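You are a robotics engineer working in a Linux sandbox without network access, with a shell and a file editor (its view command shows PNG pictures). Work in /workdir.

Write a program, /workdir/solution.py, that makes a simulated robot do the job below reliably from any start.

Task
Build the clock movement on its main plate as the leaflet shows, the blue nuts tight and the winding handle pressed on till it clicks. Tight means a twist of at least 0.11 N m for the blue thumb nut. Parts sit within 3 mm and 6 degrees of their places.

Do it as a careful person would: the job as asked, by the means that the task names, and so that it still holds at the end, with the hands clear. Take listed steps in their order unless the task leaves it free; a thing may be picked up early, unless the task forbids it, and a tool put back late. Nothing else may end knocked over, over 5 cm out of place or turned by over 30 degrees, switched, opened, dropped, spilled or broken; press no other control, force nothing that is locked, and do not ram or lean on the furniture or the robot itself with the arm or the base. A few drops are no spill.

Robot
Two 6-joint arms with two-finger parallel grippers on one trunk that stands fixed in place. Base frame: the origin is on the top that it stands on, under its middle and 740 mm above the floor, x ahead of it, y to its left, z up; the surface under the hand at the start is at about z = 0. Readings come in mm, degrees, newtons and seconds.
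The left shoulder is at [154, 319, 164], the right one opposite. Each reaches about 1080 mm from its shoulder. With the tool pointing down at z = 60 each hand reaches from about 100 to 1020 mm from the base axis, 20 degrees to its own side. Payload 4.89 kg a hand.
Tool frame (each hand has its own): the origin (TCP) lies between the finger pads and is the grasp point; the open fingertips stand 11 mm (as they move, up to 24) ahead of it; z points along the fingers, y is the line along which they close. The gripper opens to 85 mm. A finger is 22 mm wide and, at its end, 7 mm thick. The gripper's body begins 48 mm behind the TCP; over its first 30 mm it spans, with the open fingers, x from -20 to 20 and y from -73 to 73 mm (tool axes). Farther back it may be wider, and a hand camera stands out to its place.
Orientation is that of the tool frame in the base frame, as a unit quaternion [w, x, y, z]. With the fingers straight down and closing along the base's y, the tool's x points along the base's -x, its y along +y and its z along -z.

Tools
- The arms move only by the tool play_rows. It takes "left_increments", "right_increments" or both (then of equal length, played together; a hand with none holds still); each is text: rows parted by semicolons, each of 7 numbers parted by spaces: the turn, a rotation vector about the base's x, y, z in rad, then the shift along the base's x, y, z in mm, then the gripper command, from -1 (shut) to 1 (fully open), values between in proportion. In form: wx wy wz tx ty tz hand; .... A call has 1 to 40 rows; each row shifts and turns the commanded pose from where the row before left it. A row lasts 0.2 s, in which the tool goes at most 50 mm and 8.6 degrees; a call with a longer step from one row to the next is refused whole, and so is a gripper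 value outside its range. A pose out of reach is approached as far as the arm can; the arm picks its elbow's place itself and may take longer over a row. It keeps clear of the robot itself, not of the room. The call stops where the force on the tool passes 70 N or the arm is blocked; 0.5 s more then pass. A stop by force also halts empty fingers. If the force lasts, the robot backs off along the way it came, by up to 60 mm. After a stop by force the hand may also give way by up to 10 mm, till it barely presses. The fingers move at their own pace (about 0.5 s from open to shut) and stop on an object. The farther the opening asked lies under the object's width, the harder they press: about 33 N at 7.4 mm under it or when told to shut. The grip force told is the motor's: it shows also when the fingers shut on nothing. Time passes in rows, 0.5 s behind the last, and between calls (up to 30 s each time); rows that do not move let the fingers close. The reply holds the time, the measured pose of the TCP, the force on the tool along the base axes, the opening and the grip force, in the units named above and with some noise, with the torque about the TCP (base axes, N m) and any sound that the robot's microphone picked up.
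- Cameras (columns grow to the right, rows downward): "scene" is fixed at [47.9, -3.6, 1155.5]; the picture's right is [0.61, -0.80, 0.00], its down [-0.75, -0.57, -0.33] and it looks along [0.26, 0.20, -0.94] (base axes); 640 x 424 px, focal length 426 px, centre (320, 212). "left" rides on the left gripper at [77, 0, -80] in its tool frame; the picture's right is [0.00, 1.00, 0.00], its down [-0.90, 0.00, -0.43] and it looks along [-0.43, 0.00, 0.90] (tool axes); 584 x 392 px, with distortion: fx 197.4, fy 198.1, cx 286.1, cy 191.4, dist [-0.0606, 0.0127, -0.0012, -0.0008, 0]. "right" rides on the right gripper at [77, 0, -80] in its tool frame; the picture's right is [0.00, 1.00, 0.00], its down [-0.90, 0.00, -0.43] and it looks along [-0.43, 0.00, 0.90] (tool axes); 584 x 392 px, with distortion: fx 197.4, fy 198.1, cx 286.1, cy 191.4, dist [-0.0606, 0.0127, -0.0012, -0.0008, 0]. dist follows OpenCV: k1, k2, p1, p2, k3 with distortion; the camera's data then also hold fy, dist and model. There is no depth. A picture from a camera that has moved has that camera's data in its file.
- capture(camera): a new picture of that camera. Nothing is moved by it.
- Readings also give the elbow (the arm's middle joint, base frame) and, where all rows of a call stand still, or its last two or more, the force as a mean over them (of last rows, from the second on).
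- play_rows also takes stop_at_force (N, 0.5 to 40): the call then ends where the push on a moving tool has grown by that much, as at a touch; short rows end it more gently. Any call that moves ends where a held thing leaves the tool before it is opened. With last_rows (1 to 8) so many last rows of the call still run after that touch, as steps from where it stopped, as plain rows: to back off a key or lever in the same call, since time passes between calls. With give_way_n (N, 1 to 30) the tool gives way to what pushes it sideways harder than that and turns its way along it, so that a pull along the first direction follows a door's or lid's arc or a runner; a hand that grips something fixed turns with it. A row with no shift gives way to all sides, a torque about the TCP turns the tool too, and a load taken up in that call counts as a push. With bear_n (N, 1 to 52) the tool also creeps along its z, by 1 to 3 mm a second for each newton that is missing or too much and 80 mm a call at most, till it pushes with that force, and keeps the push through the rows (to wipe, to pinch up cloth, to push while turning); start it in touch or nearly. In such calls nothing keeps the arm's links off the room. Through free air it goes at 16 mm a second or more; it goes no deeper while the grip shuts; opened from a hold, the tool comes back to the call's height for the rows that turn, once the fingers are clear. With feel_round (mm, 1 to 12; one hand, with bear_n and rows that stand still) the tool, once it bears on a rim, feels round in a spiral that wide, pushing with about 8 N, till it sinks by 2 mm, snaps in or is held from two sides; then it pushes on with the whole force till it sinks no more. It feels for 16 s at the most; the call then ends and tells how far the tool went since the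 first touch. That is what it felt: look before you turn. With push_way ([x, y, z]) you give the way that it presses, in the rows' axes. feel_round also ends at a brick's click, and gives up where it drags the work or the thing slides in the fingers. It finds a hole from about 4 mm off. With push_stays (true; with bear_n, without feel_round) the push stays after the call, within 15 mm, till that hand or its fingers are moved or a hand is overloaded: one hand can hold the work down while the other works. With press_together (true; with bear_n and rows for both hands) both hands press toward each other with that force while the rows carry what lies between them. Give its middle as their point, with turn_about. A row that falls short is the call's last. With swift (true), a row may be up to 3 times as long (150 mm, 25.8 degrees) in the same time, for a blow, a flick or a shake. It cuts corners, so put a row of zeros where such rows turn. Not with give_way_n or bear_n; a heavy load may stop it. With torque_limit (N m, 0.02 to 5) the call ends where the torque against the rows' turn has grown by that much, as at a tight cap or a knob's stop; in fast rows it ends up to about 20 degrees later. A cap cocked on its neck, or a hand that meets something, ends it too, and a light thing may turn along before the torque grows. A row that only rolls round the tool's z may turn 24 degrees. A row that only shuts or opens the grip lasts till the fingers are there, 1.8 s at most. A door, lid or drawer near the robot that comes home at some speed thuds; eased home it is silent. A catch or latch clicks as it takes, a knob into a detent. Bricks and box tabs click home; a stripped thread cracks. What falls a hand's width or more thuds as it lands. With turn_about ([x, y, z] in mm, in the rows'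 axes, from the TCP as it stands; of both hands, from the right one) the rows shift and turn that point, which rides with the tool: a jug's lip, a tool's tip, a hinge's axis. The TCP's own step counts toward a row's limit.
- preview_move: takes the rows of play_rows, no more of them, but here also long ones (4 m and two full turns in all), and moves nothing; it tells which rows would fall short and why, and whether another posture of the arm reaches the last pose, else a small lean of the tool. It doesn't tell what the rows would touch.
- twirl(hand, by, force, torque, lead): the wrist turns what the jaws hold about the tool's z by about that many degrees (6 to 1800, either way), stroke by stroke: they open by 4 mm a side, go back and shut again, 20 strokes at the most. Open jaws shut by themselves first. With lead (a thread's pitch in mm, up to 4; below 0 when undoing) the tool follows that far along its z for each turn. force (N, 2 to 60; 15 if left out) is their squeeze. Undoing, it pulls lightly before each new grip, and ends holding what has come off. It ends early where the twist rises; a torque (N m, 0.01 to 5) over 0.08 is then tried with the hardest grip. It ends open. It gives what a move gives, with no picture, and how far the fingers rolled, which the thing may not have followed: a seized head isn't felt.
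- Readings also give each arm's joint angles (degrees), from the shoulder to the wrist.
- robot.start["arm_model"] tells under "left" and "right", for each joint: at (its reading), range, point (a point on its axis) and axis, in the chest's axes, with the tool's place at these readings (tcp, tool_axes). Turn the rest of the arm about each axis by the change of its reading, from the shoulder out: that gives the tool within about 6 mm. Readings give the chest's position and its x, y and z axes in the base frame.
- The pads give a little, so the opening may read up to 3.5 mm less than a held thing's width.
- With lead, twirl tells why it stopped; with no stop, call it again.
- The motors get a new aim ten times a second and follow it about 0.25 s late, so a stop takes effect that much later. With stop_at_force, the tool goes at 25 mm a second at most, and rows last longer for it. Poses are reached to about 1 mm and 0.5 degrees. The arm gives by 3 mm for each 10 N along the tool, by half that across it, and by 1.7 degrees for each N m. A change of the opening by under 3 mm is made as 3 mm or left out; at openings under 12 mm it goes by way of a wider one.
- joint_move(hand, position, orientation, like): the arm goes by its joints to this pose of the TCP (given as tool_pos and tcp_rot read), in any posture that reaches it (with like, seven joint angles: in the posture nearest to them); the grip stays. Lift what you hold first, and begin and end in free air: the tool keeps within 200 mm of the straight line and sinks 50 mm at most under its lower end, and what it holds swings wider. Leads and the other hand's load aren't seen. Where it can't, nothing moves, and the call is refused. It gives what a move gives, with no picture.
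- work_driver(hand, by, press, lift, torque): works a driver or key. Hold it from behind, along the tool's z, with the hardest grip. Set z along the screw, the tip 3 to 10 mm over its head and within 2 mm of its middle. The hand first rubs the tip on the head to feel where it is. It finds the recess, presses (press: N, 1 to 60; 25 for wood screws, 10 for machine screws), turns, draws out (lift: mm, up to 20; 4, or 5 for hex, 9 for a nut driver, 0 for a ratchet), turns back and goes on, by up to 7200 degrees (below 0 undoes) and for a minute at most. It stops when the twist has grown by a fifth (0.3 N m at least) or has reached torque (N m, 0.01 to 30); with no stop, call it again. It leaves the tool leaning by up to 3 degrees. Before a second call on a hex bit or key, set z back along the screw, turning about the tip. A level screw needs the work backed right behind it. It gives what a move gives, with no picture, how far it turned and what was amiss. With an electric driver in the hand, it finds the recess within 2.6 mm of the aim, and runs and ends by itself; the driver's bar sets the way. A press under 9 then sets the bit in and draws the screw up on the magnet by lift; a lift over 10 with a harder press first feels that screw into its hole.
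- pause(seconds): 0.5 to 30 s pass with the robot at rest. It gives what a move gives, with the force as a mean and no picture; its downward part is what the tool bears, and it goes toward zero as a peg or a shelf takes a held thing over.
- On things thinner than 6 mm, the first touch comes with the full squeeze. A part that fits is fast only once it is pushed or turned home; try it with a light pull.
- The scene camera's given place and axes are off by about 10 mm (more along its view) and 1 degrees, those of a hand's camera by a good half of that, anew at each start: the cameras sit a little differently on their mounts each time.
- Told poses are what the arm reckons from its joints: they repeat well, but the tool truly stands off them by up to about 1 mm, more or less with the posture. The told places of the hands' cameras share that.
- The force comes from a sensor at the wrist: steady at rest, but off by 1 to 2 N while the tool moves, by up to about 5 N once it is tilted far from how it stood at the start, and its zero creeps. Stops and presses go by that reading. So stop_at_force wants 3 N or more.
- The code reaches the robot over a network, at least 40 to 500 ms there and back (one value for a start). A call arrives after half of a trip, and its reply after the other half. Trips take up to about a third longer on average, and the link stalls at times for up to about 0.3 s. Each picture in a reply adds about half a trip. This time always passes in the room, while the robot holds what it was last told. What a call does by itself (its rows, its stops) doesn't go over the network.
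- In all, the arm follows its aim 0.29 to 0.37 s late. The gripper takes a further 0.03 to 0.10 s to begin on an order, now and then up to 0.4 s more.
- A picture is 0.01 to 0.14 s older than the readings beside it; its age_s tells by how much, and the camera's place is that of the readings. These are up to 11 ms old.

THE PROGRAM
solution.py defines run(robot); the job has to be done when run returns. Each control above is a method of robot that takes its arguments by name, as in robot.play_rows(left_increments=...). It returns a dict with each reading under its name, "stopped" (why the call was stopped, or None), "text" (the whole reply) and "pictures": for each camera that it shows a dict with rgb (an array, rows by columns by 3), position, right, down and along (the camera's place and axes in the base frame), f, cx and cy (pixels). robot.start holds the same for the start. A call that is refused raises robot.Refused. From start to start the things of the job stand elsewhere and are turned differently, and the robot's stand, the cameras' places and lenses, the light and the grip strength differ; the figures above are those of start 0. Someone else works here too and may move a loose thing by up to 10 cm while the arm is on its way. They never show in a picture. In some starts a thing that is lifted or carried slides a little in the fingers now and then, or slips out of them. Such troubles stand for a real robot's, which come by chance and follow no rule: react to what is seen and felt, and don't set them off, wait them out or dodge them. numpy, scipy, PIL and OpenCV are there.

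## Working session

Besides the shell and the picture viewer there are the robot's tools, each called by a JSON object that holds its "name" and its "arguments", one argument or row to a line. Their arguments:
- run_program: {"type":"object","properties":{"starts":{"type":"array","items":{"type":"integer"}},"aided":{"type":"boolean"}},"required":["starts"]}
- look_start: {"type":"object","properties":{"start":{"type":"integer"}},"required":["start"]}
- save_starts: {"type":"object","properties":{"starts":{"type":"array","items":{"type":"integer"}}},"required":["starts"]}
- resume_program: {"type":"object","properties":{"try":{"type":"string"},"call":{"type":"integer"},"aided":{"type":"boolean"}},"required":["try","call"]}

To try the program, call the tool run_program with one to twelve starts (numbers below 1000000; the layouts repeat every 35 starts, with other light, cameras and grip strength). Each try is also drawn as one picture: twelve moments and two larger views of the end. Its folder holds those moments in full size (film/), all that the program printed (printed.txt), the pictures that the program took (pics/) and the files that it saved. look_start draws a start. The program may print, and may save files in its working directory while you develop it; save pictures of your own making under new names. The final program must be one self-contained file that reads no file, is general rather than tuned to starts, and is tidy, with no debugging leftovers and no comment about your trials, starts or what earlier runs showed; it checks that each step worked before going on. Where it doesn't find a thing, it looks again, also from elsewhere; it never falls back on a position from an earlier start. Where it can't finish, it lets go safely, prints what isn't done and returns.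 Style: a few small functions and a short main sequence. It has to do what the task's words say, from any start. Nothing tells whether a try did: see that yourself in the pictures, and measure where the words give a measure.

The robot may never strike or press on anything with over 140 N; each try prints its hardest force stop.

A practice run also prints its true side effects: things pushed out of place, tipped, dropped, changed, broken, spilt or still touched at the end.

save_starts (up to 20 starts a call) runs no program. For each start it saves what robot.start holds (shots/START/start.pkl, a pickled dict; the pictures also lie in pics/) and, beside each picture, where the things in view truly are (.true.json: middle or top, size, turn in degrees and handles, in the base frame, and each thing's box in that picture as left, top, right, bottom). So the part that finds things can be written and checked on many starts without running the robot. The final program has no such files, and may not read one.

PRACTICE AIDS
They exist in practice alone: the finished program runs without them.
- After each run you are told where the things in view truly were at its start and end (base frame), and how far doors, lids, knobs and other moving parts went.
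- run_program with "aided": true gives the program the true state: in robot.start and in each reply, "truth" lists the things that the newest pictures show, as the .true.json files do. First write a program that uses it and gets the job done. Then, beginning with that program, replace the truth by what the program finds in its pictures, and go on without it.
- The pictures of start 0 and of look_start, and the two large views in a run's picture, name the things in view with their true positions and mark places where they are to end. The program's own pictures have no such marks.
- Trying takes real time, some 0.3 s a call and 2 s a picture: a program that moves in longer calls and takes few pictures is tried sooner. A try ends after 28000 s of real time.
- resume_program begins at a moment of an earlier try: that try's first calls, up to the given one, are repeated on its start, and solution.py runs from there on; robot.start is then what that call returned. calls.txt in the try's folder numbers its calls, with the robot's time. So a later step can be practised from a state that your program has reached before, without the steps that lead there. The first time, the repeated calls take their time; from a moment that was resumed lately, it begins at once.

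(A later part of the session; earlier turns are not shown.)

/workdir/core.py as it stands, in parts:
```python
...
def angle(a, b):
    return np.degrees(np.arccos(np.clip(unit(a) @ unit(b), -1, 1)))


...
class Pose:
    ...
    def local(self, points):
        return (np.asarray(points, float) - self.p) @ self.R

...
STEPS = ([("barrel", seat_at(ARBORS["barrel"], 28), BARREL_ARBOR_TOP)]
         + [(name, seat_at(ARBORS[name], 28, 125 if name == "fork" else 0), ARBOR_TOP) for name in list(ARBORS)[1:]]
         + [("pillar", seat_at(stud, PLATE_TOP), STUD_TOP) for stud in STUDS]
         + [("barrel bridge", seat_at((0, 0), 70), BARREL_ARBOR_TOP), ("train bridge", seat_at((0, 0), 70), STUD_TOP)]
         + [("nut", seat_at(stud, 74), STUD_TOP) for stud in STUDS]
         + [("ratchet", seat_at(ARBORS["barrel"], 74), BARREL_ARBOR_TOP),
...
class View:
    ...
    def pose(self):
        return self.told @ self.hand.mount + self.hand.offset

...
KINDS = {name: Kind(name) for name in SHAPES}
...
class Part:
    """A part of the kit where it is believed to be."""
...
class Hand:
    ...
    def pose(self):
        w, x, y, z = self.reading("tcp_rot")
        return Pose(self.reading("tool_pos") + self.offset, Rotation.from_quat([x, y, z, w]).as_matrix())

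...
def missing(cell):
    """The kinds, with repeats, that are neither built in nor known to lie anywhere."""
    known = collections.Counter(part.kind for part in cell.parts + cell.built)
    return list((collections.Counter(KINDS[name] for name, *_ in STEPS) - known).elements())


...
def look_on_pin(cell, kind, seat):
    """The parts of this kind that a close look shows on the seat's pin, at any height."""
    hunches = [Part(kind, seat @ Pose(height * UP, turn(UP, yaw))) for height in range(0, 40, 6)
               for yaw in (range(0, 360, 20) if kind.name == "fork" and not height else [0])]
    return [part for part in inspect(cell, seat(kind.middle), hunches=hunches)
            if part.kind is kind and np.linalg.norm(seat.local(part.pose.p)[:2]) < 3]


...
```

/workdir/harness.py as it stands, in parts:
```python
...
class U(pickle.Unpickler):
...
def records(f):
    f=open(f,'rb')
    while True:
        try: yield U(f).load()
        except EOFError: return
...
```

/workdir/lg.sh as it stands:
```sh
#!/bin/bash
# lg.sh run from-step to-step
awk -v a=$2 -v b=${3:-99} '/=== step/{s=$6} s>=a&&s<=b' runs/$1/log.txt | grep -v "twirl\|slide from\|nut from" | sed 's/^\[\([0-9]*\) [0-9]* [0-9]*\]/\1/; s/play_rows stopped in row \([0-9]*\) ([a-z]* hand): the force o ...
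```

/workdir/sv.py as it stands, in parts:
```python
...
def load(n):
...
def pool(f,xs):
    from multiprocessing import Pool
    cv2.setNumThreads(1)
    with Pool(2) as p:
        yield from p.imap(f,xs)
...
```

```bash
cd /workdir; export OMP_NUM_THREADS=1 OPENBLAS_NUM_THREADS=1; cat > t3.py <<'E'
import harness,glob,sys,types,pickle,time,core
from core import *
from sv import pool
np.set_printoptions(precision=1,suppress=True)
def one(f):
    out=[f]; cell=harness.U(open(f+'/ck1.pkl','rb')).load()
    for r in harness.records(f+'/rec.pkl'):
        if r['tag']!='stock' or len(r['built'])<5 or np.linalg.norm(cell.plate.local(r['centre'])[:2])>110: continue
        views=iter(r['views']); cell.look_at=lambda *a:list(itertools.islice(views,1))
        cell.built=[Part(*x) for x in r['built']]; cell.parts=[Part(*x) for x in r['parts']]
        name,seat,_=STEPS[len(cell.built)]; seat=cell.plate@seat; t=time.time()
        F=look_on_pin(cell,KINDS[name],seat)
        out.append(' call %d %s %.0fs'%(r['call'],name,time.time()-t)+str([(seat.local(p.pose.p),'%.1f'%angle(p.pose.R[:,0],seat.R[:,0]),'%.2f'%p.support) for p in F])+str([k.name for k in missing(cell)]))
        if len(out)>7: break
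    return out
for o in pool(one,['runs/031_start%d'%n for n in (21,33,30,31)]):
    for x in o: print(x)
E
python3 t3.py; cat rp.py | head -30; python3 rp.py fork 2>&1 | tail -15
```

```text
runs/031_start21
 call 357 fork 9s[(array([ 0.3,  0.1, -0.3]), '4.9', '0.62')][]
 call 366 fork 7s[(array([ 0.3,  0.1, -0.1]), '5.7', '0.62')][]
 call 377 fork 7s[(array([0.4, 0.3, 0.3]), '4.6', '0.59')][]
 call 389 fork 8s[][]
 call 556 fork 8s[(array([ 0.3, -0. ,  0.1]), '4.5', '0.58')][]
runs/031_start33
 call 399 fork 10s[(array([ 0.2, -0.3, -0.6]), '4.3', '0.59')][]
 call 411 fork 7s[][]
 call 516 fork 7s[(array([0.1, 0.1, 0.2]), '4.7', '0.62')][]
 call 527 fork 7s[(array([0.1, 0.1, 0.3]), '4.7', '0.64')][]
 call 539 fork 8s[(array([-0.1,  0. ,  0.2]), '4.8', '0.65')][]
 call 639 fork 7s[(array([ 0.3, -0.1, -0.3]), '4.3', '0.59')][]
 call 650 fork 7s[(array([ 0.1, -0.1, -0.5]), '4.8', '0.58')][]
runs/031_start30
 call 489 fork 8s[(array([ 0., -0.,  0.]), '9.6', '0.60')][]
 call 498 fork 8s[(array([-0.,  0.,  0.]), '9.1', '0.58')][]
runs/031_start31
 call 455 pillar 1s[(array([0.3, 0. , 0.5]), '0.1', '0.55')][]
 call 467 pillar 1s[(array([0.1, 0.5, 3.8]), '0.0', '0.53')][]
 call 476 pillar 1s[(array([-0. ,  0.2,  1.6]), '0.0', '0.56')][]
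 call 549 pillar 2s[][]
 call 672 train bridge 5s[][]
 call 789 nut 1s[][]
"""offline: every rest pose of every kind through the planner"""
from pl import *
np.set_printoptions(precision=1,suppress=True)
def com(kind):
    g=np.random.default_rng(0).uniform(kind.skin.min(0),kind.skin.max(0),(60000,3)); return g[distance(kind.shape,g)<0].mean(0)
COM={k:com(K) for k,K in KINDS.items()}
def settle(kind,pose):
    P=kind.skin-COM[kind.name]; u=pose.R[2].copy(); h=lambda u:-(P@u.T).min(0)
    for step in (.03,.01):
        for _ in range(300):
            F=frame(u,np.array([.3,.5,.81])); C=unit(u+step*np.array([heading(a) for a in range(0,360,15)])@F.T); H=h(C)
            if H.min()>h(u)-step*.3: break
            u=C[H.argmin()]
    R=swing(pose.R@u,UP)@pose.R
    if angle(R[:,2],UP)<3: R=frame(UP,R[:,0])
    m=pose(kind.middle); p=Pose(m-R@kind.middle,R); return p+UP*(pose(kind.skin)[:,2].min()-p(kind.skin)[:,2].min())
def rests(kind):
    out=[]
    for u in sphere(60):
        p=settle(kind,Pose(R=swing(u,UP)))
        if all(abs(p.tilt-q.tilt)>7 or (not kind.is_round and angle(np.abs(p.R[2]),np.abs(q.R[2]))>25) for q in out): out.append(p)
    return sorted(out,key=lambda p:p.tilt)
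def one(a):
    name,n,xy,yaw=a; cell=mk(n); kind=KINDS[name]; seat=cell.plate@[s for k,s,e in STEPS if k==name][0]; res=[]
    cell.parts=[p for p in cell.parts if p.kind is not kind and np.linalg.norm(p.middle[:2]-xy)>70]; keep=cell.parts
    for rest in rests(kind):
        if rest.tilt<1: continue
        R=turn(UP,yaw)@rest.R; p=Pose(np.r_[xy,0]-R@kind.middle,R); p=p+UP*(8*(cell.floor.inside(np.r_[xy,0])>0)-p(kind.skin)[:,2].min()); part=Part(kind,p); cell.parts=keep+[part]; out='t%d'%p.tilt
        for k in range(5):
            plan=best_plan(cell,part,seat)
fork: t61 >0(0 w11 c6) | t67 >0(0 w11 c6) | t76 >0(0 w11 c8) | t76 >0(0 w11 c9) | t124 >76(75 w8 c15) >0(0 w11 c5) | t151 >76(76 w8 c18) >0(0 w11 c5) | t179 >76(76 w8 c20) >0(0 w11 c5)
fork: t61 >0(0 w11 c4) | t67 >0(0 w11 c6) | t76 >76(75 w8 c14) >0(0 w11 c5) | t76 >0(0 w11 c5) | t124 >76(76 w8 c15) >0(0 w11 c6) | t151 >61(75 w8 c16) >0(0 w11 c5) | t179 >76(75 w8 c18) >0(0 w11 c6)
```

```bash
cd /workdir; export OMP_NUM_THREADS=1 OPENBLAS_NUM_THREADS=1; cat pl.py; time python3 pl.py 21 33 30 29 1 2>&1 | cut -c1-600
```

```text
"""offline planner test"""
from sv import *
from fake import Fake
import fake,time,sys
def mk(n):
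    plate,floor,P=pickle.load(open(f'v/cell{n}.pkl','rb')); cell=Cell(Fake(fake.start(n))); cell.set_plate(plate); cell.floor=floor; cell.furniture[-1]=easel(floor.leaflet,215)
    cell.parts=[Part(KINDS[k],p) for k,p in P]; cell.use(cell.hands[0]); return cell
def one(n):
    cell=mk(n); out=[]; t=time.time(); worst=(0,'')
    for name,seat,entry in STEPS:
        seat=cell.plate@seat
        for k in range(5):
            parts=sorted([p for p in cell.parts if p.kind.name==name],key=lambda p:(not p.is_upright,np.linalg.norm(p.middle-cell.hand.pose.p)))
            if not parts: break
            plan=next(filter(None,(best_plan(cell,p,seat) for p in parts)),None)
            if not plan: out.append(f'NOPLAN {name} t{parts[0].pose.tilt:.0f} {parts[0].middle.round()}'); cell.parts.remove(parts[0]); break
            cell.use(plan.hand); part=plan.part; plan=reachable_plan(cell,part,seat)
            if not plan: out.append(f'UNREACH {name}'); continue
            tool=part.pose@plan.grip.tool
            cell.go(tool); cell.go(plan.goal@plan.grip.tool)
            if not plan.is_seat: out.append('%s%s t%d>%d w%d s%d/%d c%.0f'%(name[:4]+'@%d,%d'%tuple(part.middle[:2]),plan.hand.side[0].upper(),part.pose.tilt,plan.goal.tilt,plan.grip.width,180-tool.tilt,180-(plan.goal@plan.grip.tool).tilt,plan.cost))
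            part.pose=plan.goal if plan.goal.tilt<170 else plan.goal@Pose((0,0,44),DOWN)
            if plan.is_seat:
                worst=max(worst,(round(float(plan.cost),1),name)); cell.parts.remove(part); cell.built.append(part); break
    return f'{n} {time.time()-t:.0f}s {worst} '+' | '.join(out)
if __name__=='__main__':
    for r in pool(one,[int(a) for a in sys.argv[1:]] or range(35)): print(r,flush=True)
21 32s (6.1, 'third') four@482,319L t64>0 w11 s19/50 c10 | bala@208,32R t65>0 w11 s20/50 c10 | nut@274,93R t86>0 w17 s56/30 c6 | hand@166,-48R t102>98 w39 s2/1 c16 | hand@168,164R t98>0 w39 s48/50 c9
33 30s (4.9, 'centre') cent@99,21L t0>0 w11 s19/19 c3 | pill@386,-74L t72>0 w11 s32/39 c6 | pill@377,-96L t47>0 w11 s2/50 c5 | hand@451,-154L t117>98 w10 s8/11 c17 | hand@154,-243L t98>0 w39 s48/50 c9
30 51s (3.2, 'nut') pill@339,143R t77>0 w11 s37/39 c4 | nut@52,73L t0>0 w17 s10/9 c5 | nut@225,-52L t91>0 w17 s51/39 c8 | hand@152,-5L t101>101 w17 s19/19 c28 | hand@83,-134L t101>98 w10 s8/11 c17 | hand@275,-182L t98>0 w39 s48/50 c9
29 31s (4.1, 'nut') barr@188,203L t8>0 w11 s11/19 c3 | thir@294,84L t66>0 w11 s16/50 c5 | fork@245,105L t63>0 w11 s13/50 c5 | nut@118,-20L t0>0 w17 s20/19 c2 | hand@446,-117L t101>0 w39 s51/50 c12
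1 34s (3.9, 'nut') pill@322,201R t88>0 w11 s48/39 c6 | nut@370,125L t11>0 w17 s11/0 c4 | hand@128,-12R t102>98 w10 s7/11 c17 | hand@100,165R t98>0 w39 s48/50 c10
real	1m37.425s
user	2m56.638s
sys	0m0.295s
```

{"name": "run_program", "arguments": {
  "starts": [231,243,240,239,211],
  "aided": false
}}

```text
start 231: the program ran to its end; ended at 2374 s after 999 calls; force stops 0; side effects: none; picture: runs/032_start231/film.png
truly, at the start (base frame, mm): mainspring barrel middle [114.0, 102.0, 21.0], turned 172.0 degrees; centre wheel middle [377.0, 156.0, 29.0], turned 21.0 degrees; third wheel middle [151.0, 312.0, 21.0], turned -180.0 degrees; fourth wheel middle [484.0, 320.0, 14.0], turned -40.0 degrees; escape wheel middle [439.0, 212.0, 29.0], turned -94.0 degrees; pallet fork middle [137.0, 229.0, 21.0], turned -97.0 degrees; balance wheel middle [209.0, 33.0, 12.0], turned -8.0 degrees; ratchet wheel middle [305.0, 253.0, 14.0], turned -16.0 degrees; barrel bridge middle [400.0, -277.0, 20.0], turned -94.0 degrees; train bridge middle [233.0, -286.0, 20.0], turned -94.0 degrees; brass pillar middle [460.0, -146.0, 30.0], turned 70.0 degrees; brass pillar middle [499.0, -252.0, 22.0], turned 46.0 degrees; brass pillar middle [429.0, -125.0, 30.0], turned 15.0 degrees; brass pillar middle [478.0, -3.0, 30.0], turned -10.0 degrees; blue thumb nut middle [500.0, -129.0, 15.0], turned 31.0 degrees; blue thumb nut middle [378.0, 17.0, 7.0], turned 31.0 degrees
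truly, at the end (base frame, mm): mainspring barrel middle [284.0, 28.0, 49.0], turned 143.0 degrees; centre wheel middle [304.0, 0.0, 49.0], turned 66.0 degrees; third wheel middle [286.0, -26.0, 49.0], turned 105.0 degrees; fourth wheel middle [310.0, -40.0, 49.0], turned -20.0 degrees; escape wheel middle [315.0, -64.0, 49.0], turned -64.0 degrees; pallet fork middle [291.0, -80.0, 49.0], turned 35.0 degrees; balance wheel middle [273.0, -94.0, 49.0], turned -55.0 degrees; ratchet wheel middle [284.0, 28.0, 80.0], turned 21.0 degrees; barrel bridge middle [297.0, 29.0, 72.0], turned -90.0 degrees; train bridge middle [280.0, -69.0, 72.0], turned -90.0 degrees; brass pillar middle [247.0, -20.0, 48.0], turned 99.0 degrees; brass pillar middle [302.0, -117.0, 48.0], turned 45.0 degrees; brass pillar middle [251.0, 56.0, 48.0], turned 20.0 degrees; brass pillar middle [342.0, 6.0, 48.0], turned -25.0 degrees; blue thumb nut middle [247.0, -20.0, 81.0], turned 30.0 degrees; blue thumb nut middle [302.0, -117.0, 81.0], turned 153.0 degrees
Trying again: the grip on the balance missed.
rss 393 cpu 164 built 19 calls 999 sim 2374 real 2007

start 243: the program ran to its end; ended at 2900 s after 1259 calls; force stops 0; side effects: none; picture: runs/032_start243/film.png
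truly, at the start (base frame, mm): mainspring barrel middle [340.0, 126.0, 29.0], turned -66.0 degrees; centre wheel middle [99.0, 23.0, 21.0], turned 48.0 degrees; third wheel middle [274.0, -133.0, 27.0], turned 28.0 degrees; fourth wheel middle [299.0, 200.0, 29.0], turned -71.0 degrees; escape wheel middle [462.0, 206.0, 29.0], turned -7.0 degrees; pallet fork middle [226.0, 210.0, 29.0], turned -106.0 degrees; balance wheel middle [224.0, -26.0, 27.0], turned -78.0 degrees; ratchet wheel middle [525.0, 250.0, 6.0], turned 11.0 degrees; barrel bridge middle [447.0, -274.0, 20.0], turned -89.0 degrees; train bridge middle [282.0, -299.0, 20.0], turned -89.0 degrees; brass pillar middle [387.0, -73.0, 11.0], turned -84.0 degrees; brass pillar middle [507.0, 6.0, 22.0], turned 24.0 degrees; brass pillar middle [370.0, -162.0, 22.0], turned 13.0 degrees; brass pillar middle [377.0, -96.0, 20.0], turned 89.0 degrees; blue thumb nut middle [494.0, 47.0, 15.0], turned -149.0 degrees; blue thumb nut middle [511.0, -89.0, 7.0], turned -42.0 degrees
truly, at the end (base frame, mm): mainspring barrel middle [284.0, 28.0, 49.0], turned -66.0 degrees; centre wheel middle [304.0, 0.0, 49.0], turned 110.0 degrees; third wheel middle [286.0, -26.0, 49.0], turned -4.0 degrees; fourth wheel middle [310.0, -40.0, 49.0], turned -7.0 degrees; escape wheel middle [314.0, -64.0, 49.0], turned 22.0 degrees; pallet fork middle [291.0, -80.0, 49.0], turned 35.0 degrees; balance wheel middle [273.0, -93.0, 49.0], turned -55.0 degrees; ratchet wheel middle [284.0, 28.0, 80.0], turned 21.0 degrees; barrel bridge middle [296.0, 29.0, 72.0], turned -90.0 degrees; train bridge middle [280.0, -68.0, 72.0], turned -90.0 degrees; brass pillar middle [247.0, -20.0, 48.0], turned -21.0 degrees; brass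 pillar middle [342.0, 6.0, 48.0], turned 34.0 degrees; brass pillar middle [251.0, 56.0, 48.0], turned 87.0 degrees; brass pillar middle [302.0, -117.0, 48.0], turned 41.0 degrees; blue thumb nut middle [342.0, 6.0, 81.0], turned -91.0 degrees; blue thumb nut middle [302.0, -117.0, 81.0], turned -9.0 degrees
Trying again: the way was cut short: stopped in row 5 (right hand): the held thing left the tool; the commanded pose is now the measured one.
Trying again: the way was cut short: stopped in row 5 (right hand): the held thing left the tool; the commanded pose is now the measured one.
Trying again: the way was cut short: stopped in row 9 (left hand): the held thing left the tool; the commanded pose is now the measured one.
Trying again: the lift was cut short: stopped in row 4 (left hand): the held thing left the tool; the commanded pose is now the measured one.
Trying again: the lift was cut short: stopped in row 4 (right hand): the held thing left the tool; the commanded pose is now the measured one.
Trying again: the handle would not go on its pin.
rss 394 cpu 204 built 19 calls 1259 sim 2900 real 2338

start 240: the program ran to its end; ended at 2541 s after 1186 calls; force stops 0; side effects: none; picture: runs/032_start240/film.png
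truly, at the start (base frame, mm): mainspring barrel middle [219.0, 315.0, 29.0], turned -176.0 degrees; centre wheel middle [107.0, 102.0, 21.0], turned 78.0 degrees; third wheel middle [27.0, 207.0, 21.0], turned 56.0 degrees; fourth wheel middle [356.0, 394.0, 29.0], turned -95.0 degrees; escape wheel middle [311.0, 247.0, 29.0], turned 127.0 degrees; pallet fork middle [465.0, 410.0, 21.0], turned 133.0 degrees; balance wheel middle [120.0, 188.0, 21.0], turned -114.0 degrees; ratchet wheel middle [441.0, 324.0, 14.0], turned -74.0 degrees; barrel bridge middle [358.0, -182.0, 20.0], turned -95.0 degrees; train bridge middle [191.0, -188.0, 20.0], turned -95.0 degrees; brass pillar middle [379.0, -34.0, 30.0], turned 51.0 degrees; brass pillar middle [419.0, 127.0, 30.0], turned 159.0 degrees; brass pillar middle [434.0, 16.0, 30.0], turned -21.0 degrees; brass pillar middle [339.0, 143.0, 10.0], turned -95.0 degrees; blue thumb nut middle [434.0, 187.0, 15.0], turned -161.0 degrees; blue thumb nut middle [226.0, -53.0, 9.0], turned -179.0 degrees
truly, at the end (base frame, mm): mainspring barrel middle [234.0, 128.0, 49.0], turned 146.0 degrees; centre wheel middle [254.0, 100.0, 49.0], turned 93.0 degrees; third wheel middle [236.0, 74.0, 49.0], turned -7.0 degrees; fourth wheel middle [260.0, 60.0, 49.0], turned -37.0 degrees; escape wheel middle [265.0, 36.0, 49.0], turned 142.0 degrees; balance wheel middle [222.0, 7.0, 49.0], turned -174.0 degrees; ratchet wheel middle [234.0, 128.0, 80.0], turned -112.0 degrees; barrel bridge middle [247.0, 129.0, 72.0], turned -91.0 degrees; train bridge middle [230.0, 31.0, 72.0], turned -90.0 degrees; brass pillar middle [201.0, 156.0, 48.0], turned 112.0 degrees; brass pillar middle [292.0, 106.0, 48.0], turned 173.0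 degrees; brass pillar middle [197.0, 80.0, 48.0], turned -51.0 degrees; blue thumb nut middle [197.0, 80.0, 81.0], turned -105.0 degrees; blue thumb nut middle [252.0, -17.0, 81.0], turned 100.0 degrees; blue thumb nut middle [292.0, 106.0, 81.0], turned -94.0 degrees; blue thumb nut middle [201.0, 156.0, 81.0], turned 136.0 degrees
Trying again: the way was cut short: stopped in row 7 (right hand): the held thing left the tool; the commanded pose is now the measured one.
Trying again: the way was cut short: stopped in row 8 (right hand): the held thing left the tool; the commanded pose is now the measured one.
Trying again: the hand was stopped: stopped in row 3 (left hand): the held thing left the tool; the commanded pose is now the measured one.
Trying again: the way was cut short: stopped in row 1 (left hand): the held thing left the tool; the commanded pose is now the measured one.
Trying again: the handle did not click.
rss 396 cpu 187 built 19 calls 1186 sim 2541 real 2157

start 239: the program ran to its end; ended at 2467 s after 1051 calls; force stops 0; side effects: none; picture: runs/032_start239/film.png
truly, at the start (base frame, mm): mainspring barrel middle [188.0, 204.0, 25.0], turned -49.0 degrees; centre wheel middle [494.0, 233.0, 29.0], turned -76.0 degrees; third wheel middle [294.0, 84.0, 19.0], turned 51.0 degrees; fourth wheel middle [348.0, 256.0, 29.0], turned -118.0 degrees; escape wheel middle [292.0, 169.0, 29.0], turned -116.0 degrees; pallet fork middle [246.0, 107.0, 12.0], turned -176.0 degrees; balance wheel middle [380.0, 184.0, 29.0], turned -107.0 degrees; ratchet wheel middle [515.0, 302.0, 6.0], turned -32.0 degrees; barrel bridge middle [440.0, -244.0, 20.0], turned -90.0 degrees; train bridge middle [274.0, -266.0, 20.0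], turned -90.0 degrees; brass pillar middle [384.0, 15.0, 22.0], turned 91.0 degrees; brass pillar middle [426.0, 75.0, 30.0], turned 159.0 degrees; brass pillar middle [497.0, -106.0, 30.0], turned -37.0 degrees; brass pillar middle [304.0, -151.0, 22.0], turned 103.0 degrees; blue thumb nut middle [375.0, -38.0, 7.0], turned -177.0 degrees; blue thumb nut middle [119.0, -21.0, 7.0], turned -96.0 degrees
truly, at the end (base frame, mm): mainspring barrel middle [284.0, 28.0, 49.0], turned 24.0 degrees; centre wheel middle [304.0, 0.0, 49.0], turned -140.0 degrees; third wheel middle [286.0, -25.0, 49.0], turned 175.0 degrees; fourth wheel middle [310.0, -40.0, 49.0], turned -161.0 degrees; escape wheel middle [315.0, -64.0, 49.0], turned 169.0 degrees; pallet fork middle [291.0, -80.0, 49.0], turned 35.0 degrees; balance wheel middle [273.0, -93.0, 49.0], turned -92.0 degrees; ratchet wheel middle [284.0, 28.0, 80.0], turned -76.0 degrees; barrel bridge middle [296.0, 29.0, 72.0], turned -90.0 degrees; train bridge middle [280.0, -68.0, 72.0], turned -90.0 degrees; brass pillar middle [342.0, 6.0, 48.0], turned 46.0 degrees; brass pillar middle [247.0, -20.0, 48.0], turned 175.0 degrees; brass pillar middle [302.0, -117.0, 48.0], turned -36.0 degrees; brass pillar middle [251.0, 56.0, 48.0], turned 150.0 degrees; blue thumb nut middle [251.0, 56.0, 81.0], turned -180.0 degrees; blue thumb nut middle [247.0, -20.0, 81.0], turned -85.0 degrees
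Trying again: the lift was cut short: stopped in row 4 (left hand): the held thing left the tool; the commanded pose is now the measured one.
Trying again: the grip on the nut missed.
Trying again: the nut is not where it was thought to be.
Trying again: the handle would not go on its pin.
rss 391 cpu 163 built 19 calls 1051 sim 2467 real 2004

start 211: the program ran to its end; ended at 2438 s after 944 calls; force stops 0; side effects: none; picture: runs/032_start211/film.png
truly, at the start (base frame, mm): mainspring barrel middle [105.0, 275.0, 21.0], turned 31.0 degrees; centre wheel middle [206.0, 68.0, 21.0], turned 149.0 degrees; third wheel middle [526.0, 404.0, 21.0], turned -26.0 degrees; fourth wheel middle [276.0, 199.0, 21.0], turned -116.0 degrees; escape wheel middle [121.0, 65.0, 21.0], turned 32.0 degrees; pallet fork middle [184.0, 301.0, 21.0], turned -89.0 degrees; balance wheel middle [360.0, 322.0, 29.0], turned 142.0 degrees; ratchet wheel middle [290.0, 366.0, 14.0], turned -142.0 degrees; barrel bridge middle [345.0, -177.0, 20.0], turned -91.0 degrees; train bridge middle [179.0, -195.0, 20.0], turned -91.0 degrees; brass pillar middle [416.0, 138.0, 30.0], turned 144.0 degrees; brass pillar middle [323.0, 202.0, 13.0], turned -173.0 degrees; brass pillar middle [260.0, -66.0, 22.0], turned -26.0 degrees; brass pillar middle [492.0, 60.0, 30.0], turned -143.0 degrees; blue thumb nut middle [371.0, 126.0, 7.0], turned -157.0 degrees; blue thumb nut middle [487.0, 136.0, 15.0], turned -71.0 degrees
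truly, at the end (base frame, mm): mainspring barrel middle [284.0, 128.0, 49.0], turned 16.0 degrees; centre wheel middle [304.0, 100.0, 49.0], turned -115.0 degrees; third wheel middle [286.0, 74.0, 49.0], turned -26.0 degrees; fourth wheel middle [310.0, 60.0, 49.0], turned -68.0 degrees; escape wheel middle [315.0, 36.0, 49.0], turned 33.0 degrees; pallet fork middle [291.0, 20.0, 49.0], turned 35.0 degrees; balance wheel middle [273.0, 6.0, 49.0], turned 95.0 degrees; ratchet wheel middle [284.0, 128.0, 80.0], turned -142.0 degrees; barrel bridge middle [297.0, 129.0, 72.0], turned -90.0 degrees; train bridge middle [279.0, 31.0, 72.0], turned -90.0 degrees; brass pillar middle [342.0, 106.0, 48.0], turned 147.0 degrees; brass pillar middle [302.0, -17.0, 48.0], turned 39.0 degrees; brass pillar middle [247.0, 80.0, 48.0], turned -173.0 degrees; blue thumb nut middle [302.0, -17.0, 81.0], turned 158.0 degrees; blue thumb nut middle [342.0, 106.0, 81.0], turned 38.0 degrees; blue thumb nut middle [251.0, 156.0, 81.0], turned 22.0 degrees
Trying again: the lift was cut short: stopped in row 4 (right hand): the held thing left the tool; the commanded pose is now the measured one.
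rss 392 cpu 150 built 19 calls 944 sim 2438 real 1940
```

```bash
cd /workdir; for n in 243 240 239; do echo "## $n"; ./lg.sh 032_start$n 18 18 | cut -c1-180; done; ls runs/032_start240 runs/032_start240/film
```

```text
## 243
1092 === step 18 handle
1101 stock 3 ['handle [450.1 -156.7 9. ] t114 su0.54 ']
1103 plan right relay t98 [454.4 -444. 7.2] c17.0 w10.3/20.3 s4/12 tip [-0. -3. 5.]
1113 took handle [450.1 -156.8 8.9] t114 su0.54 w 11.6
1117 hold [1.3 0.6 0. ] [-0. 0. 0.3] w 11.6 su 0.49 
1123 * touch r11 [452.4 -444.5 28.7] F [-2.4 0.7 0.2] w 11.6
1126 put down handle [469.3 -435.4 5.7] t98 su0.00
1135 stock 3 ['handle [469.5 -435.2 6.1] t101 su0.57 ']
1137 plan right relay t0 [394.6 -327.3 8. ] c9.1 w39.0/49.0 s51/50 tip [-0. 4.5 18.4]
1147 took handle [469.7 -435.1 6. ] t101 su0.57 w 38.0
1150 high carry 170
1151 hold [2. 0.8 0. ] [-0. 0. 0.2] w 38.0 su 0.49 
1153 * touch r13 [404.3 -308.7 42.7] F [1.1 -0.7 1.1] w 38.0
1156 put down handle [394.6 -327.3 25.5] t0 su0.00
1165 stock 3 ['handle [394.2 -329.3 25.3] t0 su0.57 ']
1167 plan right seat c1.7 w3.0/13.0 s0/0 tip [0. 0. 16.7]
1177 took handle [394.2 -329.1 25.3] t0 su0.57 w 2.6
1181 hold [0.5 -0.9 0. ] [-0. 0. -0.3] w 2.6 su 0.54 
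1183 * touch r9 [283.5 28. 130. ] F [-2.2 -0.1 1.3] w 2.6
1184 * play_rows stopped in row 3 (right hand): it sank and bears again, or is held fro [283.1 27.2 130.2] F [-1.7 1.2 1.9] w 2.6
1185 * touch r3 [283.3 27.2 130.2] F [-1.6 0.7 1.2] w 2.6
1190 * touch r4 [282.1 28.2 129.9] F [-1.5 -0.1 0.3] w 2.6
1196 hold [0.6 0.2 0. ] [0. -0. 0.1] w 2.6 su 0.16 
1200 * touch r11 [470.9 -435.1 42.3] F [-2.1 0. 1. ] w 2.6
1203 put down handle [469.6 -435.2 18.9] t0 su0.00
1203 PRINT Trying again: the handle would not go on its pin.
1214 stock 3 ['handle [469.6 -433.7 17.4] t0 su0.58 ']
1216 plan right seat c1.6 w3.0/13.0 s0/0 tip [0. 0. 16.7]
1226 took handle [469.6 -433.7 17.4] t0 su0.58 w 2.6
1230 hold [-0.3 -0.8 -0. ] [-0. -0. -0.3] w 2.6 su 0.59 
1236 * touch r10 [283.7 28.4 129.8] F [-2.5 -0.5 -0.6] w 2.6
1237 * play_rows stopped in row 3 (right hand): it sank and bears again, or is held fro [283.2 27.8 127.7] F [-2.5 1.3 1. ] w 2.6
1238 slid to 0.9 over seat [283.1 27.8 127.8]
1246 * play_rows None snap [283.4 28.5 125.4] F [-6.9 -5.3 25.5] w 2.6
1253 sits True 0.67 
## 240
1012 === step 18 handle
1021 stock 3 ['handle [152.9 -5.1 6.4] t104 su0.59 ']
1023 plan left relay t104 [38. -201.2 10.2] c28.4 w38.5/45.5 s0/0 tip [-0.4 -4.4 19.9]
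1033 took handle [153. -5.1 6. ] t104 su0.59 w 16.8
1037 hold [1.2 0.1 0. ] [0. -0. -0.] w 16.4 su 0.19 
1040 * touch r7h [54.9 -208.6 30.5] F [-0.3 -0.9 0.3] w 16.4
1041 * touch r3h [54.9 -208.6 30.5] F [-0.2 -1.1 0.5] w 16.4
1045 put down handle [53.9 -206.6 13.9] t104 su0.00
1054 stock 3 ['handle [64. -209.6 5.6] t101 su0.60 ']
1056 plan left relay t0 [291.1 -218.3 8. ] c8.8 w39.0/49.0 s51/50 tip [-0. 4.5 18.4]
1066 took handle [64.1 -209.6 5.6] t101 su0.60 w 38.0
1070 hold [0.3 -0.3 0. ] [-0. -0. 0.1] w 38.0 su 0.57 
1073 * touch r13 [270. -218.2 41.4] F [0.9 1. -1.1] w 38.0
1076 put down handle [291.1 -218.6 25.6] t0 su0.00
1085 stock 3 ['handle [291.3 -218.4 25.5] t0 su0.60 ']
1087 plan left seat c1.8 w3.0/13.0 s0/0 tip [0. 0. 16.7]
1097 took handle [291.4 -218.4 25.4] t0 su0.60 w 2.9
1101 hold [-0.2 -0. -0. ] [-0. -0. 0.] w 2.9 su 0.62 
1107 * touch r10 [233.4 128.7 129.9] F [1.5 -1.3 -1.3] w 2.9
1108 * play_rows stopped in row 3 (left hand): it sank and bears again, or is held from snap [234.1 129.2 126. ] F [0.8 -2.2 0.2] w 2.9
1108 slid to -0.7 over seat [234.1 129.2 126. ]
1126 * play_rows None pop [293.7 -226. 68.9] F [0.2 -0.5 -1.2] w 2.9
1127 hold [-0.5 -0.2 -0. ] [-0. 0. -0.] w 2.9 su 0.56 
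1133 * touch r14 [293.2 -225.3 48.1] F [0.7 -0.3 0. ] w 2.9
1136 put down handle [293.8 -226.7 24.7] t0 su0.00
1136 PRINT Trying again: the handle did not click.
1147 stock 3 ['handle [293.6 -226. 25.9] t0 su0.58 ']
1149 plan left seat c1.7 w3.0/13.0 s0/0 tip [0. 0. 16.7]
1159 took handle [293.6 -226. 25.9] t0 su0.58 w 2.9
1163 hold [-0. 0.2 -0. ] [0. -0. 0.1] w 2.9 su 0.58 
1170 * touch r4h [234.1 128. 128.6] F [0.7 -0.7 0.5] w 2.9
1170 slid to 1.3 over seat [234.1 128. 128.6]
1174 * play_rows None snap [234.2 127.8 127.2] F [-3.1 2.3 14.4] w 2.9
1180 sits True 0.69 
## 239
914 === step 18 handle
923 stock 3 ['handle [446.4 -119. 13.4] t100 su0.55 ']
925 plan left relay t0 [427.3 206.6 8. ] c9.5 w39.0/49.0 s50/50 tip [-0. -4.5 18.4]
935 took handle [446.4 -119.2 13.3] t100 su0.55 w 38.2
939 hold [1.4 -0.3 0. ] [0. 0. 0.1] w 38.2 su 0.59 
945 * touch r13 [408.7 195.6 42.8] F [0.4 -0.3 0.7] w 38.2
948 put down handle [427.7 206. 26. ] t0 su0.00
957 stock 3 ['handle [427.7 206. 25.8] t0 su0.64 ']
959 plan left seat c1.7 w3.0/13.0 s0/0 tip [0. 0. 16.7]
969 took handle [427.8 206.1 25.8] t0 su0.64 w 2.9
973 hold [-0.4 -0.5 -0. ] [-0. -0. -0.2] w 2.9 su 0.68 
979 * touch r6h [283.9 27.8 133.9] F [-0.5 0.2 0.8] w 2.9
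980 * touch r4h [283.5 27.5 133.9] F [0.3 0.8 1.4] w 2.9
981 * play_rows stopped in row 3 (left hand): it sank and bears again, or is held from [284.7 28.8 134.2] F [-1.8 -1.1 1. ] w 2.9
982 * touch r3h [284.6 28.7 134.2] F [-1.1 -0.2 0.7] w 2.9
983 * play_rows stopped in row 3 (left hand): it sank and bears again, or is held from [283.9 27.3 133.8] F [0.4 1.1 1.1] w 2.9
984 * touch r3h [283.9 27.3 133.8] F [0.1 0.2 0.7] w 2.9
985 * play_rows stopped in row 3 (left hand): it sank and bears again, or is held from [282.9 28.5 133.8] F [0. 0. 0.3] w 2.9
988 hold [0.4 0.2 6. ] [-0. 0. 0.] w 2.9 su 0.72 
994 * touch r13 [427.4 206.4 55.1] F [-0.7 -0.1 0.5] w 2.9
997 put down handle [427.2 206. 24.5] t0 su0.00
997 PRINT Trying again: the handle would not go on its pin.
1008 stock 3 ['handle [426.9 206.2 25.9] t0 su0.68 ']
1010 plan left seat c1.6 w3.0/13.0 s0/0 tip [0. 0. 16.7]
1020 took handle [426.9 206.2 25.9] t0 su0.68 w 2.9
1024 hold [-0.2 -0. -0. ] [0. -0. -0.] w 2.9 su 0.68 
1030 * touch r9h [283.6 27.9 130.2] F [-0.7 0.1 0.4] w 2.9
1031 * play_rows stopped in row 3 (left hand): it sank and bears again, or is held from [282.9 28.3 128.7] F [1.4 0.4 1. ] w 2.9
1031 slid to 1.6 over seat [282.9 28.3 128.7]
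1038 * play_rows None snap [283.3 28.3 127.5] F [-1.2 6.8 23.7] w 2.9
1045 sits True 0.62 
runs/032_start240:
calls.txt
ck0.pkl
ck1.pkl
ck10.pkl
ck11.pkl
ck12.pkl
ck13.pkl
ck14.pkl
ck15.pkl
ck16.pkl
ck17.pkl
ck18.pkl
ck2.pkl
ck3.pkl
ck4.pkl
ck5.pkl
ck6.pkl
ck7.pkl
ck8.pkl
ck9.pkl
film
film.png
log.txt
pics
printed.txt
rec.pkl
solution.py

runs/032_start240/film:
00_0s.png
01_58s.png
02_120s.png
03_234s.png
04_368s.png
05_569s.png
06_873s.png
07_1077s.png
08_1338s.png
09_1711s.png
10_2172s.png
11_2541s.png
```

View /workdir/runs/032_start240/film.png

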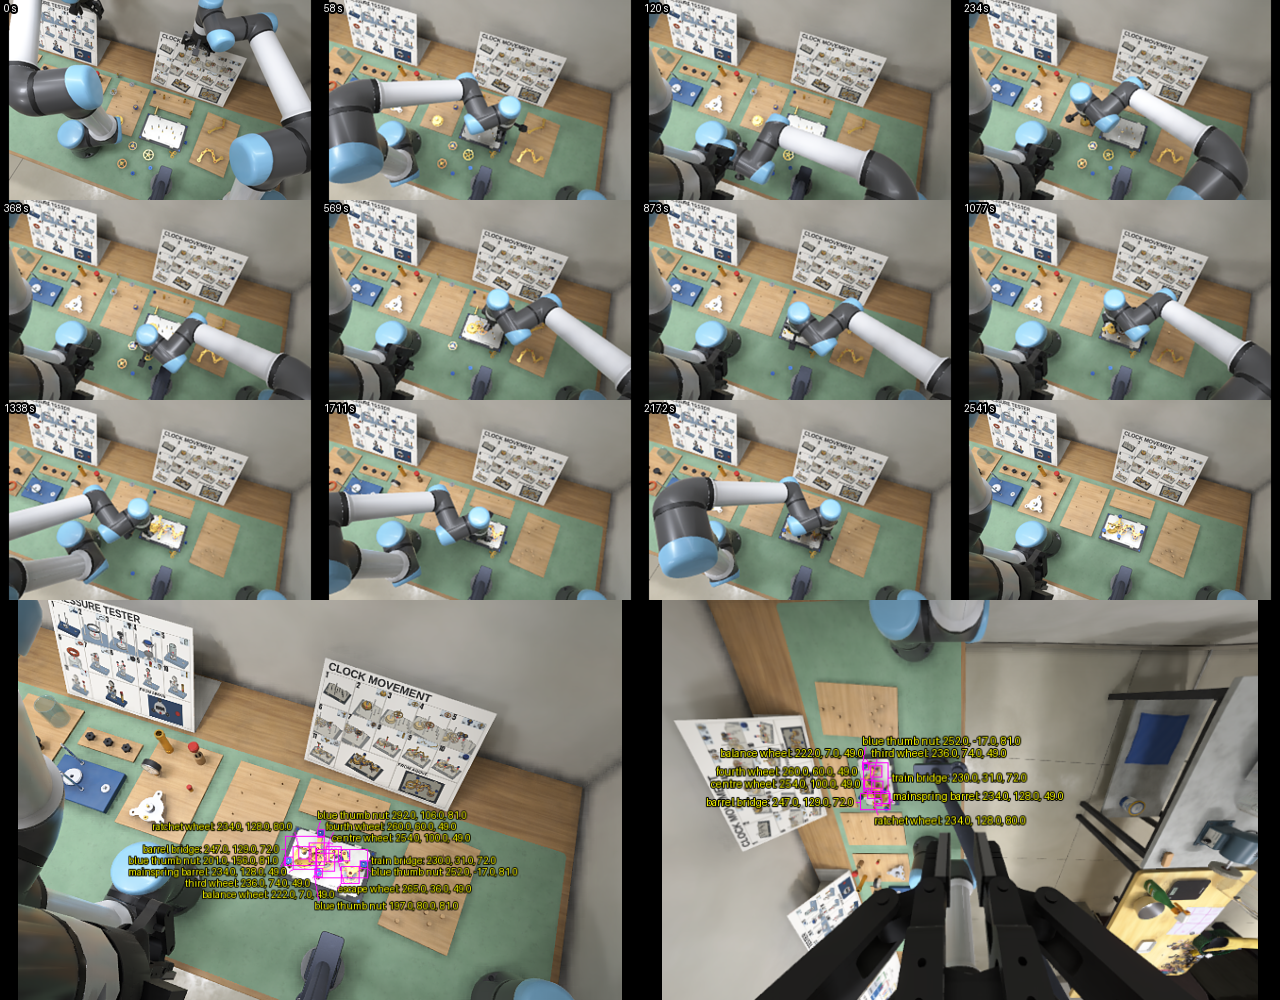

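```bash
cd /workdir; for r in runs/02[148]* runs/03[12]*; do [ -f $r/log.txt ] && grep -q "step 18" $r/log.txt && { echo "## $r"; awk '/=== step 18/{s=1} s&&/slide from/{p=1} p' $r/log.txt | grep -E "\*|slid to|sits" | sed -E 's/^\[[^]]*\] *//; s/\* play_rows (stopped in row [0-9]+ \([a-z]+ hand\): )?//; s/the force on the tool changed by as muc*/T/; s/it sank and bears again, or is held fro?m?/FR/; s/\[ *[0-9.]+ +-?[0-9.]+ +([0-9.]+) *\]/\1/; s/ w [0-9.]+//; s/F \[ *-?[0-9.]+ +-?[0-9.]+ +(-?[0-9.]+) *\]/F\1/' | tr '\n' '|' | tr -s ' ' | cut -c1-260; echo; }; done; python3 an.py 032 | cut -c1-170 | grep -v handle
```

```text
## runs/021_start14
T 128. F-0.7|T 128. F-0.1|slid to 1.3 over seat 128.|None snap 126.9 F11.7|sits True 0.73 |

## runs/021_start23
Th 128.5 F1.7|slid to 1.2 over seat 128.5|None snap 127.1 F17.3|sits True 0.57 |

## runs/021_start3
T 130. F0.3|FR 127.9 F1.9|Th 127.8 F1.7|slid to 1.4 over seat 127.8|None snap 126.4 F17.4|sits True 0.62 |

## runs/024_start0
T 127.7 F1.3|Th 127.7 F1.7|slid to 0.9 over seat 127.7|None snap 126.7 F23.4|sits True 0.61 |

## runs/024_start8
T 127.7 F0.5|slid to 0.6 over seat 127.7|None snap 126.4 F19.9|sits True 0.72 |

## runs/028_start13
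slid to 0.6 over seat 127.3|None snap 126.4 F18.5|sits True 0.75 |

## runs/028_start17
T 127.9 F0.1|slid to 0.9 over seat 127.9|None snap 126.7 F18.2|sits True 0.70 |

## runs/028_start19
Th 127.8 F1.1|slid to 0.1 over seat 127.8|None snap 125.9 F31.7|sits True 0.70 |

## runs/028_start25
Th 128.8 F3.1|slid to 1.8 over seat 129.5|None snap 127.5 F29.8|sits True 0.59 |

## runs/028_start34
T 130.5 F-1.9|FR 128.4 F-0.6|slid to 1.4 over seat 128.4|None snap 126.9 F19.6|sits True 0.71 |

## runs/028_start9
Th 128.6 F0.2|slid to 0.9 over seat 128.6|None snap 127.1 F21.7|sits True 0.52 |

## runs/031_start10
Th 131.2 F-1.7|FR 129.3 F-1.8|slid to 1.2 over seat 129.3|None snap 127.6 F14.4|sits True 0.56 |

## runs/031_start18
T 130.3 F-1.6|slid to 1.5 over seat 128.2|None snap 126.8 F25.|sits True 0.72 |

## runs/031_start31
T 130.3 F0.5|FR 128.1 F0.8|slid to 1.4 over seat 128.1|None snap 126.5 F25.2|sits True 0.56 |

## runs/032_start211
T 128.1 F2.4|slid to 2.1 over seat 128.1|None snap 126.9 F20.3|sits True 0.70 |

## runs/032_start231
T 127.4 F0.3|slid to 0.9 over seat 127.4|None snap 126.3 F12.5|sits True 0.69 |

## runs/032_start239
Th 133.9 F0.8|Th 133.9 F1.4|FR 134.2 F1.|Th 134.2 F0.7|FR 133.8 F1.1|Th 133.8 F0.7|FR 133.8 F0.3|T 55.1 F0.5|Th 130.2 F0.4|FR 128.7 F1.|slid to 1.6 over seat 128.7|None snap 127.5 F23.7|sits True 0.62 |

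## runs/032_start240
T 129.9 F-1.3|FR snap 126. F0.2|slid to -0.7 over seat 126.|None pop 68.9 F-1.2|T 48.1 F0.|Th 128.6 F0.5|slid to 1.3 over seat 128.6|None snap 127.2 F14.4|sits True 0.69 |

## runs/032_start243
T 130. F1.3|FR 130.2 F1.9|T 130.2 F1.2|T 129.9 F0.3|T 42.3 F1.|T 129.8 F-0.6|FR 127.7 F1.|slid to 0.9 over seat 127.8|None snap 125.4 F25.5|sits True 0.67 |

## 032_start211
## 032_start231
391 6 balance | PRINT Trying again: the grip on the balance missed.
## 032_start239
216 2 third | hold [1.1 0.1 2.7] [-0. 9. -0.] w 11.9 su 0.65 <left relay t0 [100.4 -141.5 0. ] c4.9 w11.7/21.7 s17/50
244 2 third | * row 4 (left hand): the held thing left the tool; the comman [102. -142.9 78.4] F [-0.3 0.7 -1. ] w 0.0
244 2 third | PRINT Trying again: the lift was cut short: stopped in row 4 (left hand): the held thing left the tool; the commanded pose is now the measured one.
660 12 train bridge | slid to 2.0 over seat [265.9 -22.8 94.2]
795 15 nut | PRINT Trying again: the grip on the nut missed.
806 15 nut | PRINT Trying again: the nut is not where it was thought to be.
## 032_start240
127 0 barrel | * row 7 (right hand): the held thing left the tool; the comma [231.9 219.7 148.1] F [-1.1 1.1 0.6] w 0.0
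127 0 barrel | PRINT Trying again: the way was cut short: stopped in row 7 (right hand): the held thing left the tool; the commanded pose is now the measured one.
299 3 fourth | hold [-0.1 -0. 4.5] [-0. -0. -0.] w 11.6 su 0.48 <right seat c1.8 w11.7/21.7 s0/0
603 11 barrel bridge | * row 8 (right hand): the held thing left the tool; the comma [350.4 -94.5 60.8] F [-0.2 0.9 0. ] w 0.0
603 11 barrel bridge | PRINT Trying again: the way was cut short: stopped in row 8 (right hand): the held thing left the tool; the commanded pose is now the measured one.
687 12 train bridge | slid to 1.7 over seat [216.7 76.9 93.8]
859 16 nut | * row 3 (left hand): the held thing left the tool; the comman [290.5 -201.2 45. ] F [-0.1 0.2 0.1] w 0.0
859 16 nut | PRINT Trying again: the hand was stopped: stopped in row 3 (left hand): the held thing left the tool; the commanded pose is now the measured one.
893 16 nut | * row 1 (left hand): the held thing left the tool; the comman [308.1 -239.7 58.6] F [-0.4 -0.6 0.5] w 0.0
893 16 nut | PRINT Trying again: the way was cut short: stopped in row 1 (left hand): the held thing left the tool; the commanded pose is now the measured one.
## 032_start243
358 6 balance | * row 5 (right hand): the held thing left the tool; the comma [257.1 -68. 148.6] F [-0.6 -0.2 0.5] w 0.0
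358 6 balance | PRINT Trying again: the way was cut short: stopped in row 5 (right hand): the held thing left the tool; the commanded pose is now the measured one.
528 9 pillar | * row 5 (right hand): the held thing left the tool; the comma [410.9 -21.2 72. ] F [-1.1 -1.6 0. ] w 0.0
528 9 pillar | PRINT Trying again: the way was cut short: stopped in row 5 (right hand): the held thing left the tool; the commanded pose is now the measured one.
567 9 pillar | hold [-0.4 -0.3 3. ] [0. -0. -0.] w 11.6 su 0.76 <right relay t180 [113.3 150.2 44. ] c7.5 w11.7/21.7 s40/50
846 15 nut | * row 9 (left hand): the held thing left the tool; the comman [345.2 -59.2 121.1] F [0.7 0.8 -0.1] w 0.0
846 15 nut | PRINT Trying again: the way was cut short: stopped in row 9 (left hand): the held thing left the tool; the commanded pose is now the measured one.
910 16 nut | * row 4 (left hand): the held thing left the tool; the comman [453.3 -112.4 64.4] F [1.3 0.3 0.3] w 0.0
910 16 nut | PRINT Trying again: the lift was cut short: stopped in row 4 (left hand): the held thing left the tool; the commanded pose is now the measured one.
950 16 nut | * row 4 (right hand): the held thing left the tool; the comma [446. -121.1 64.5] F [0.2 0.4 -0.5] w 0.0
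950 16 nut | PRINT Trying again: the lift was cut short: stopped in row 4 (right hand): the held thing left the tool; the commanded pose is now the measured one.
```

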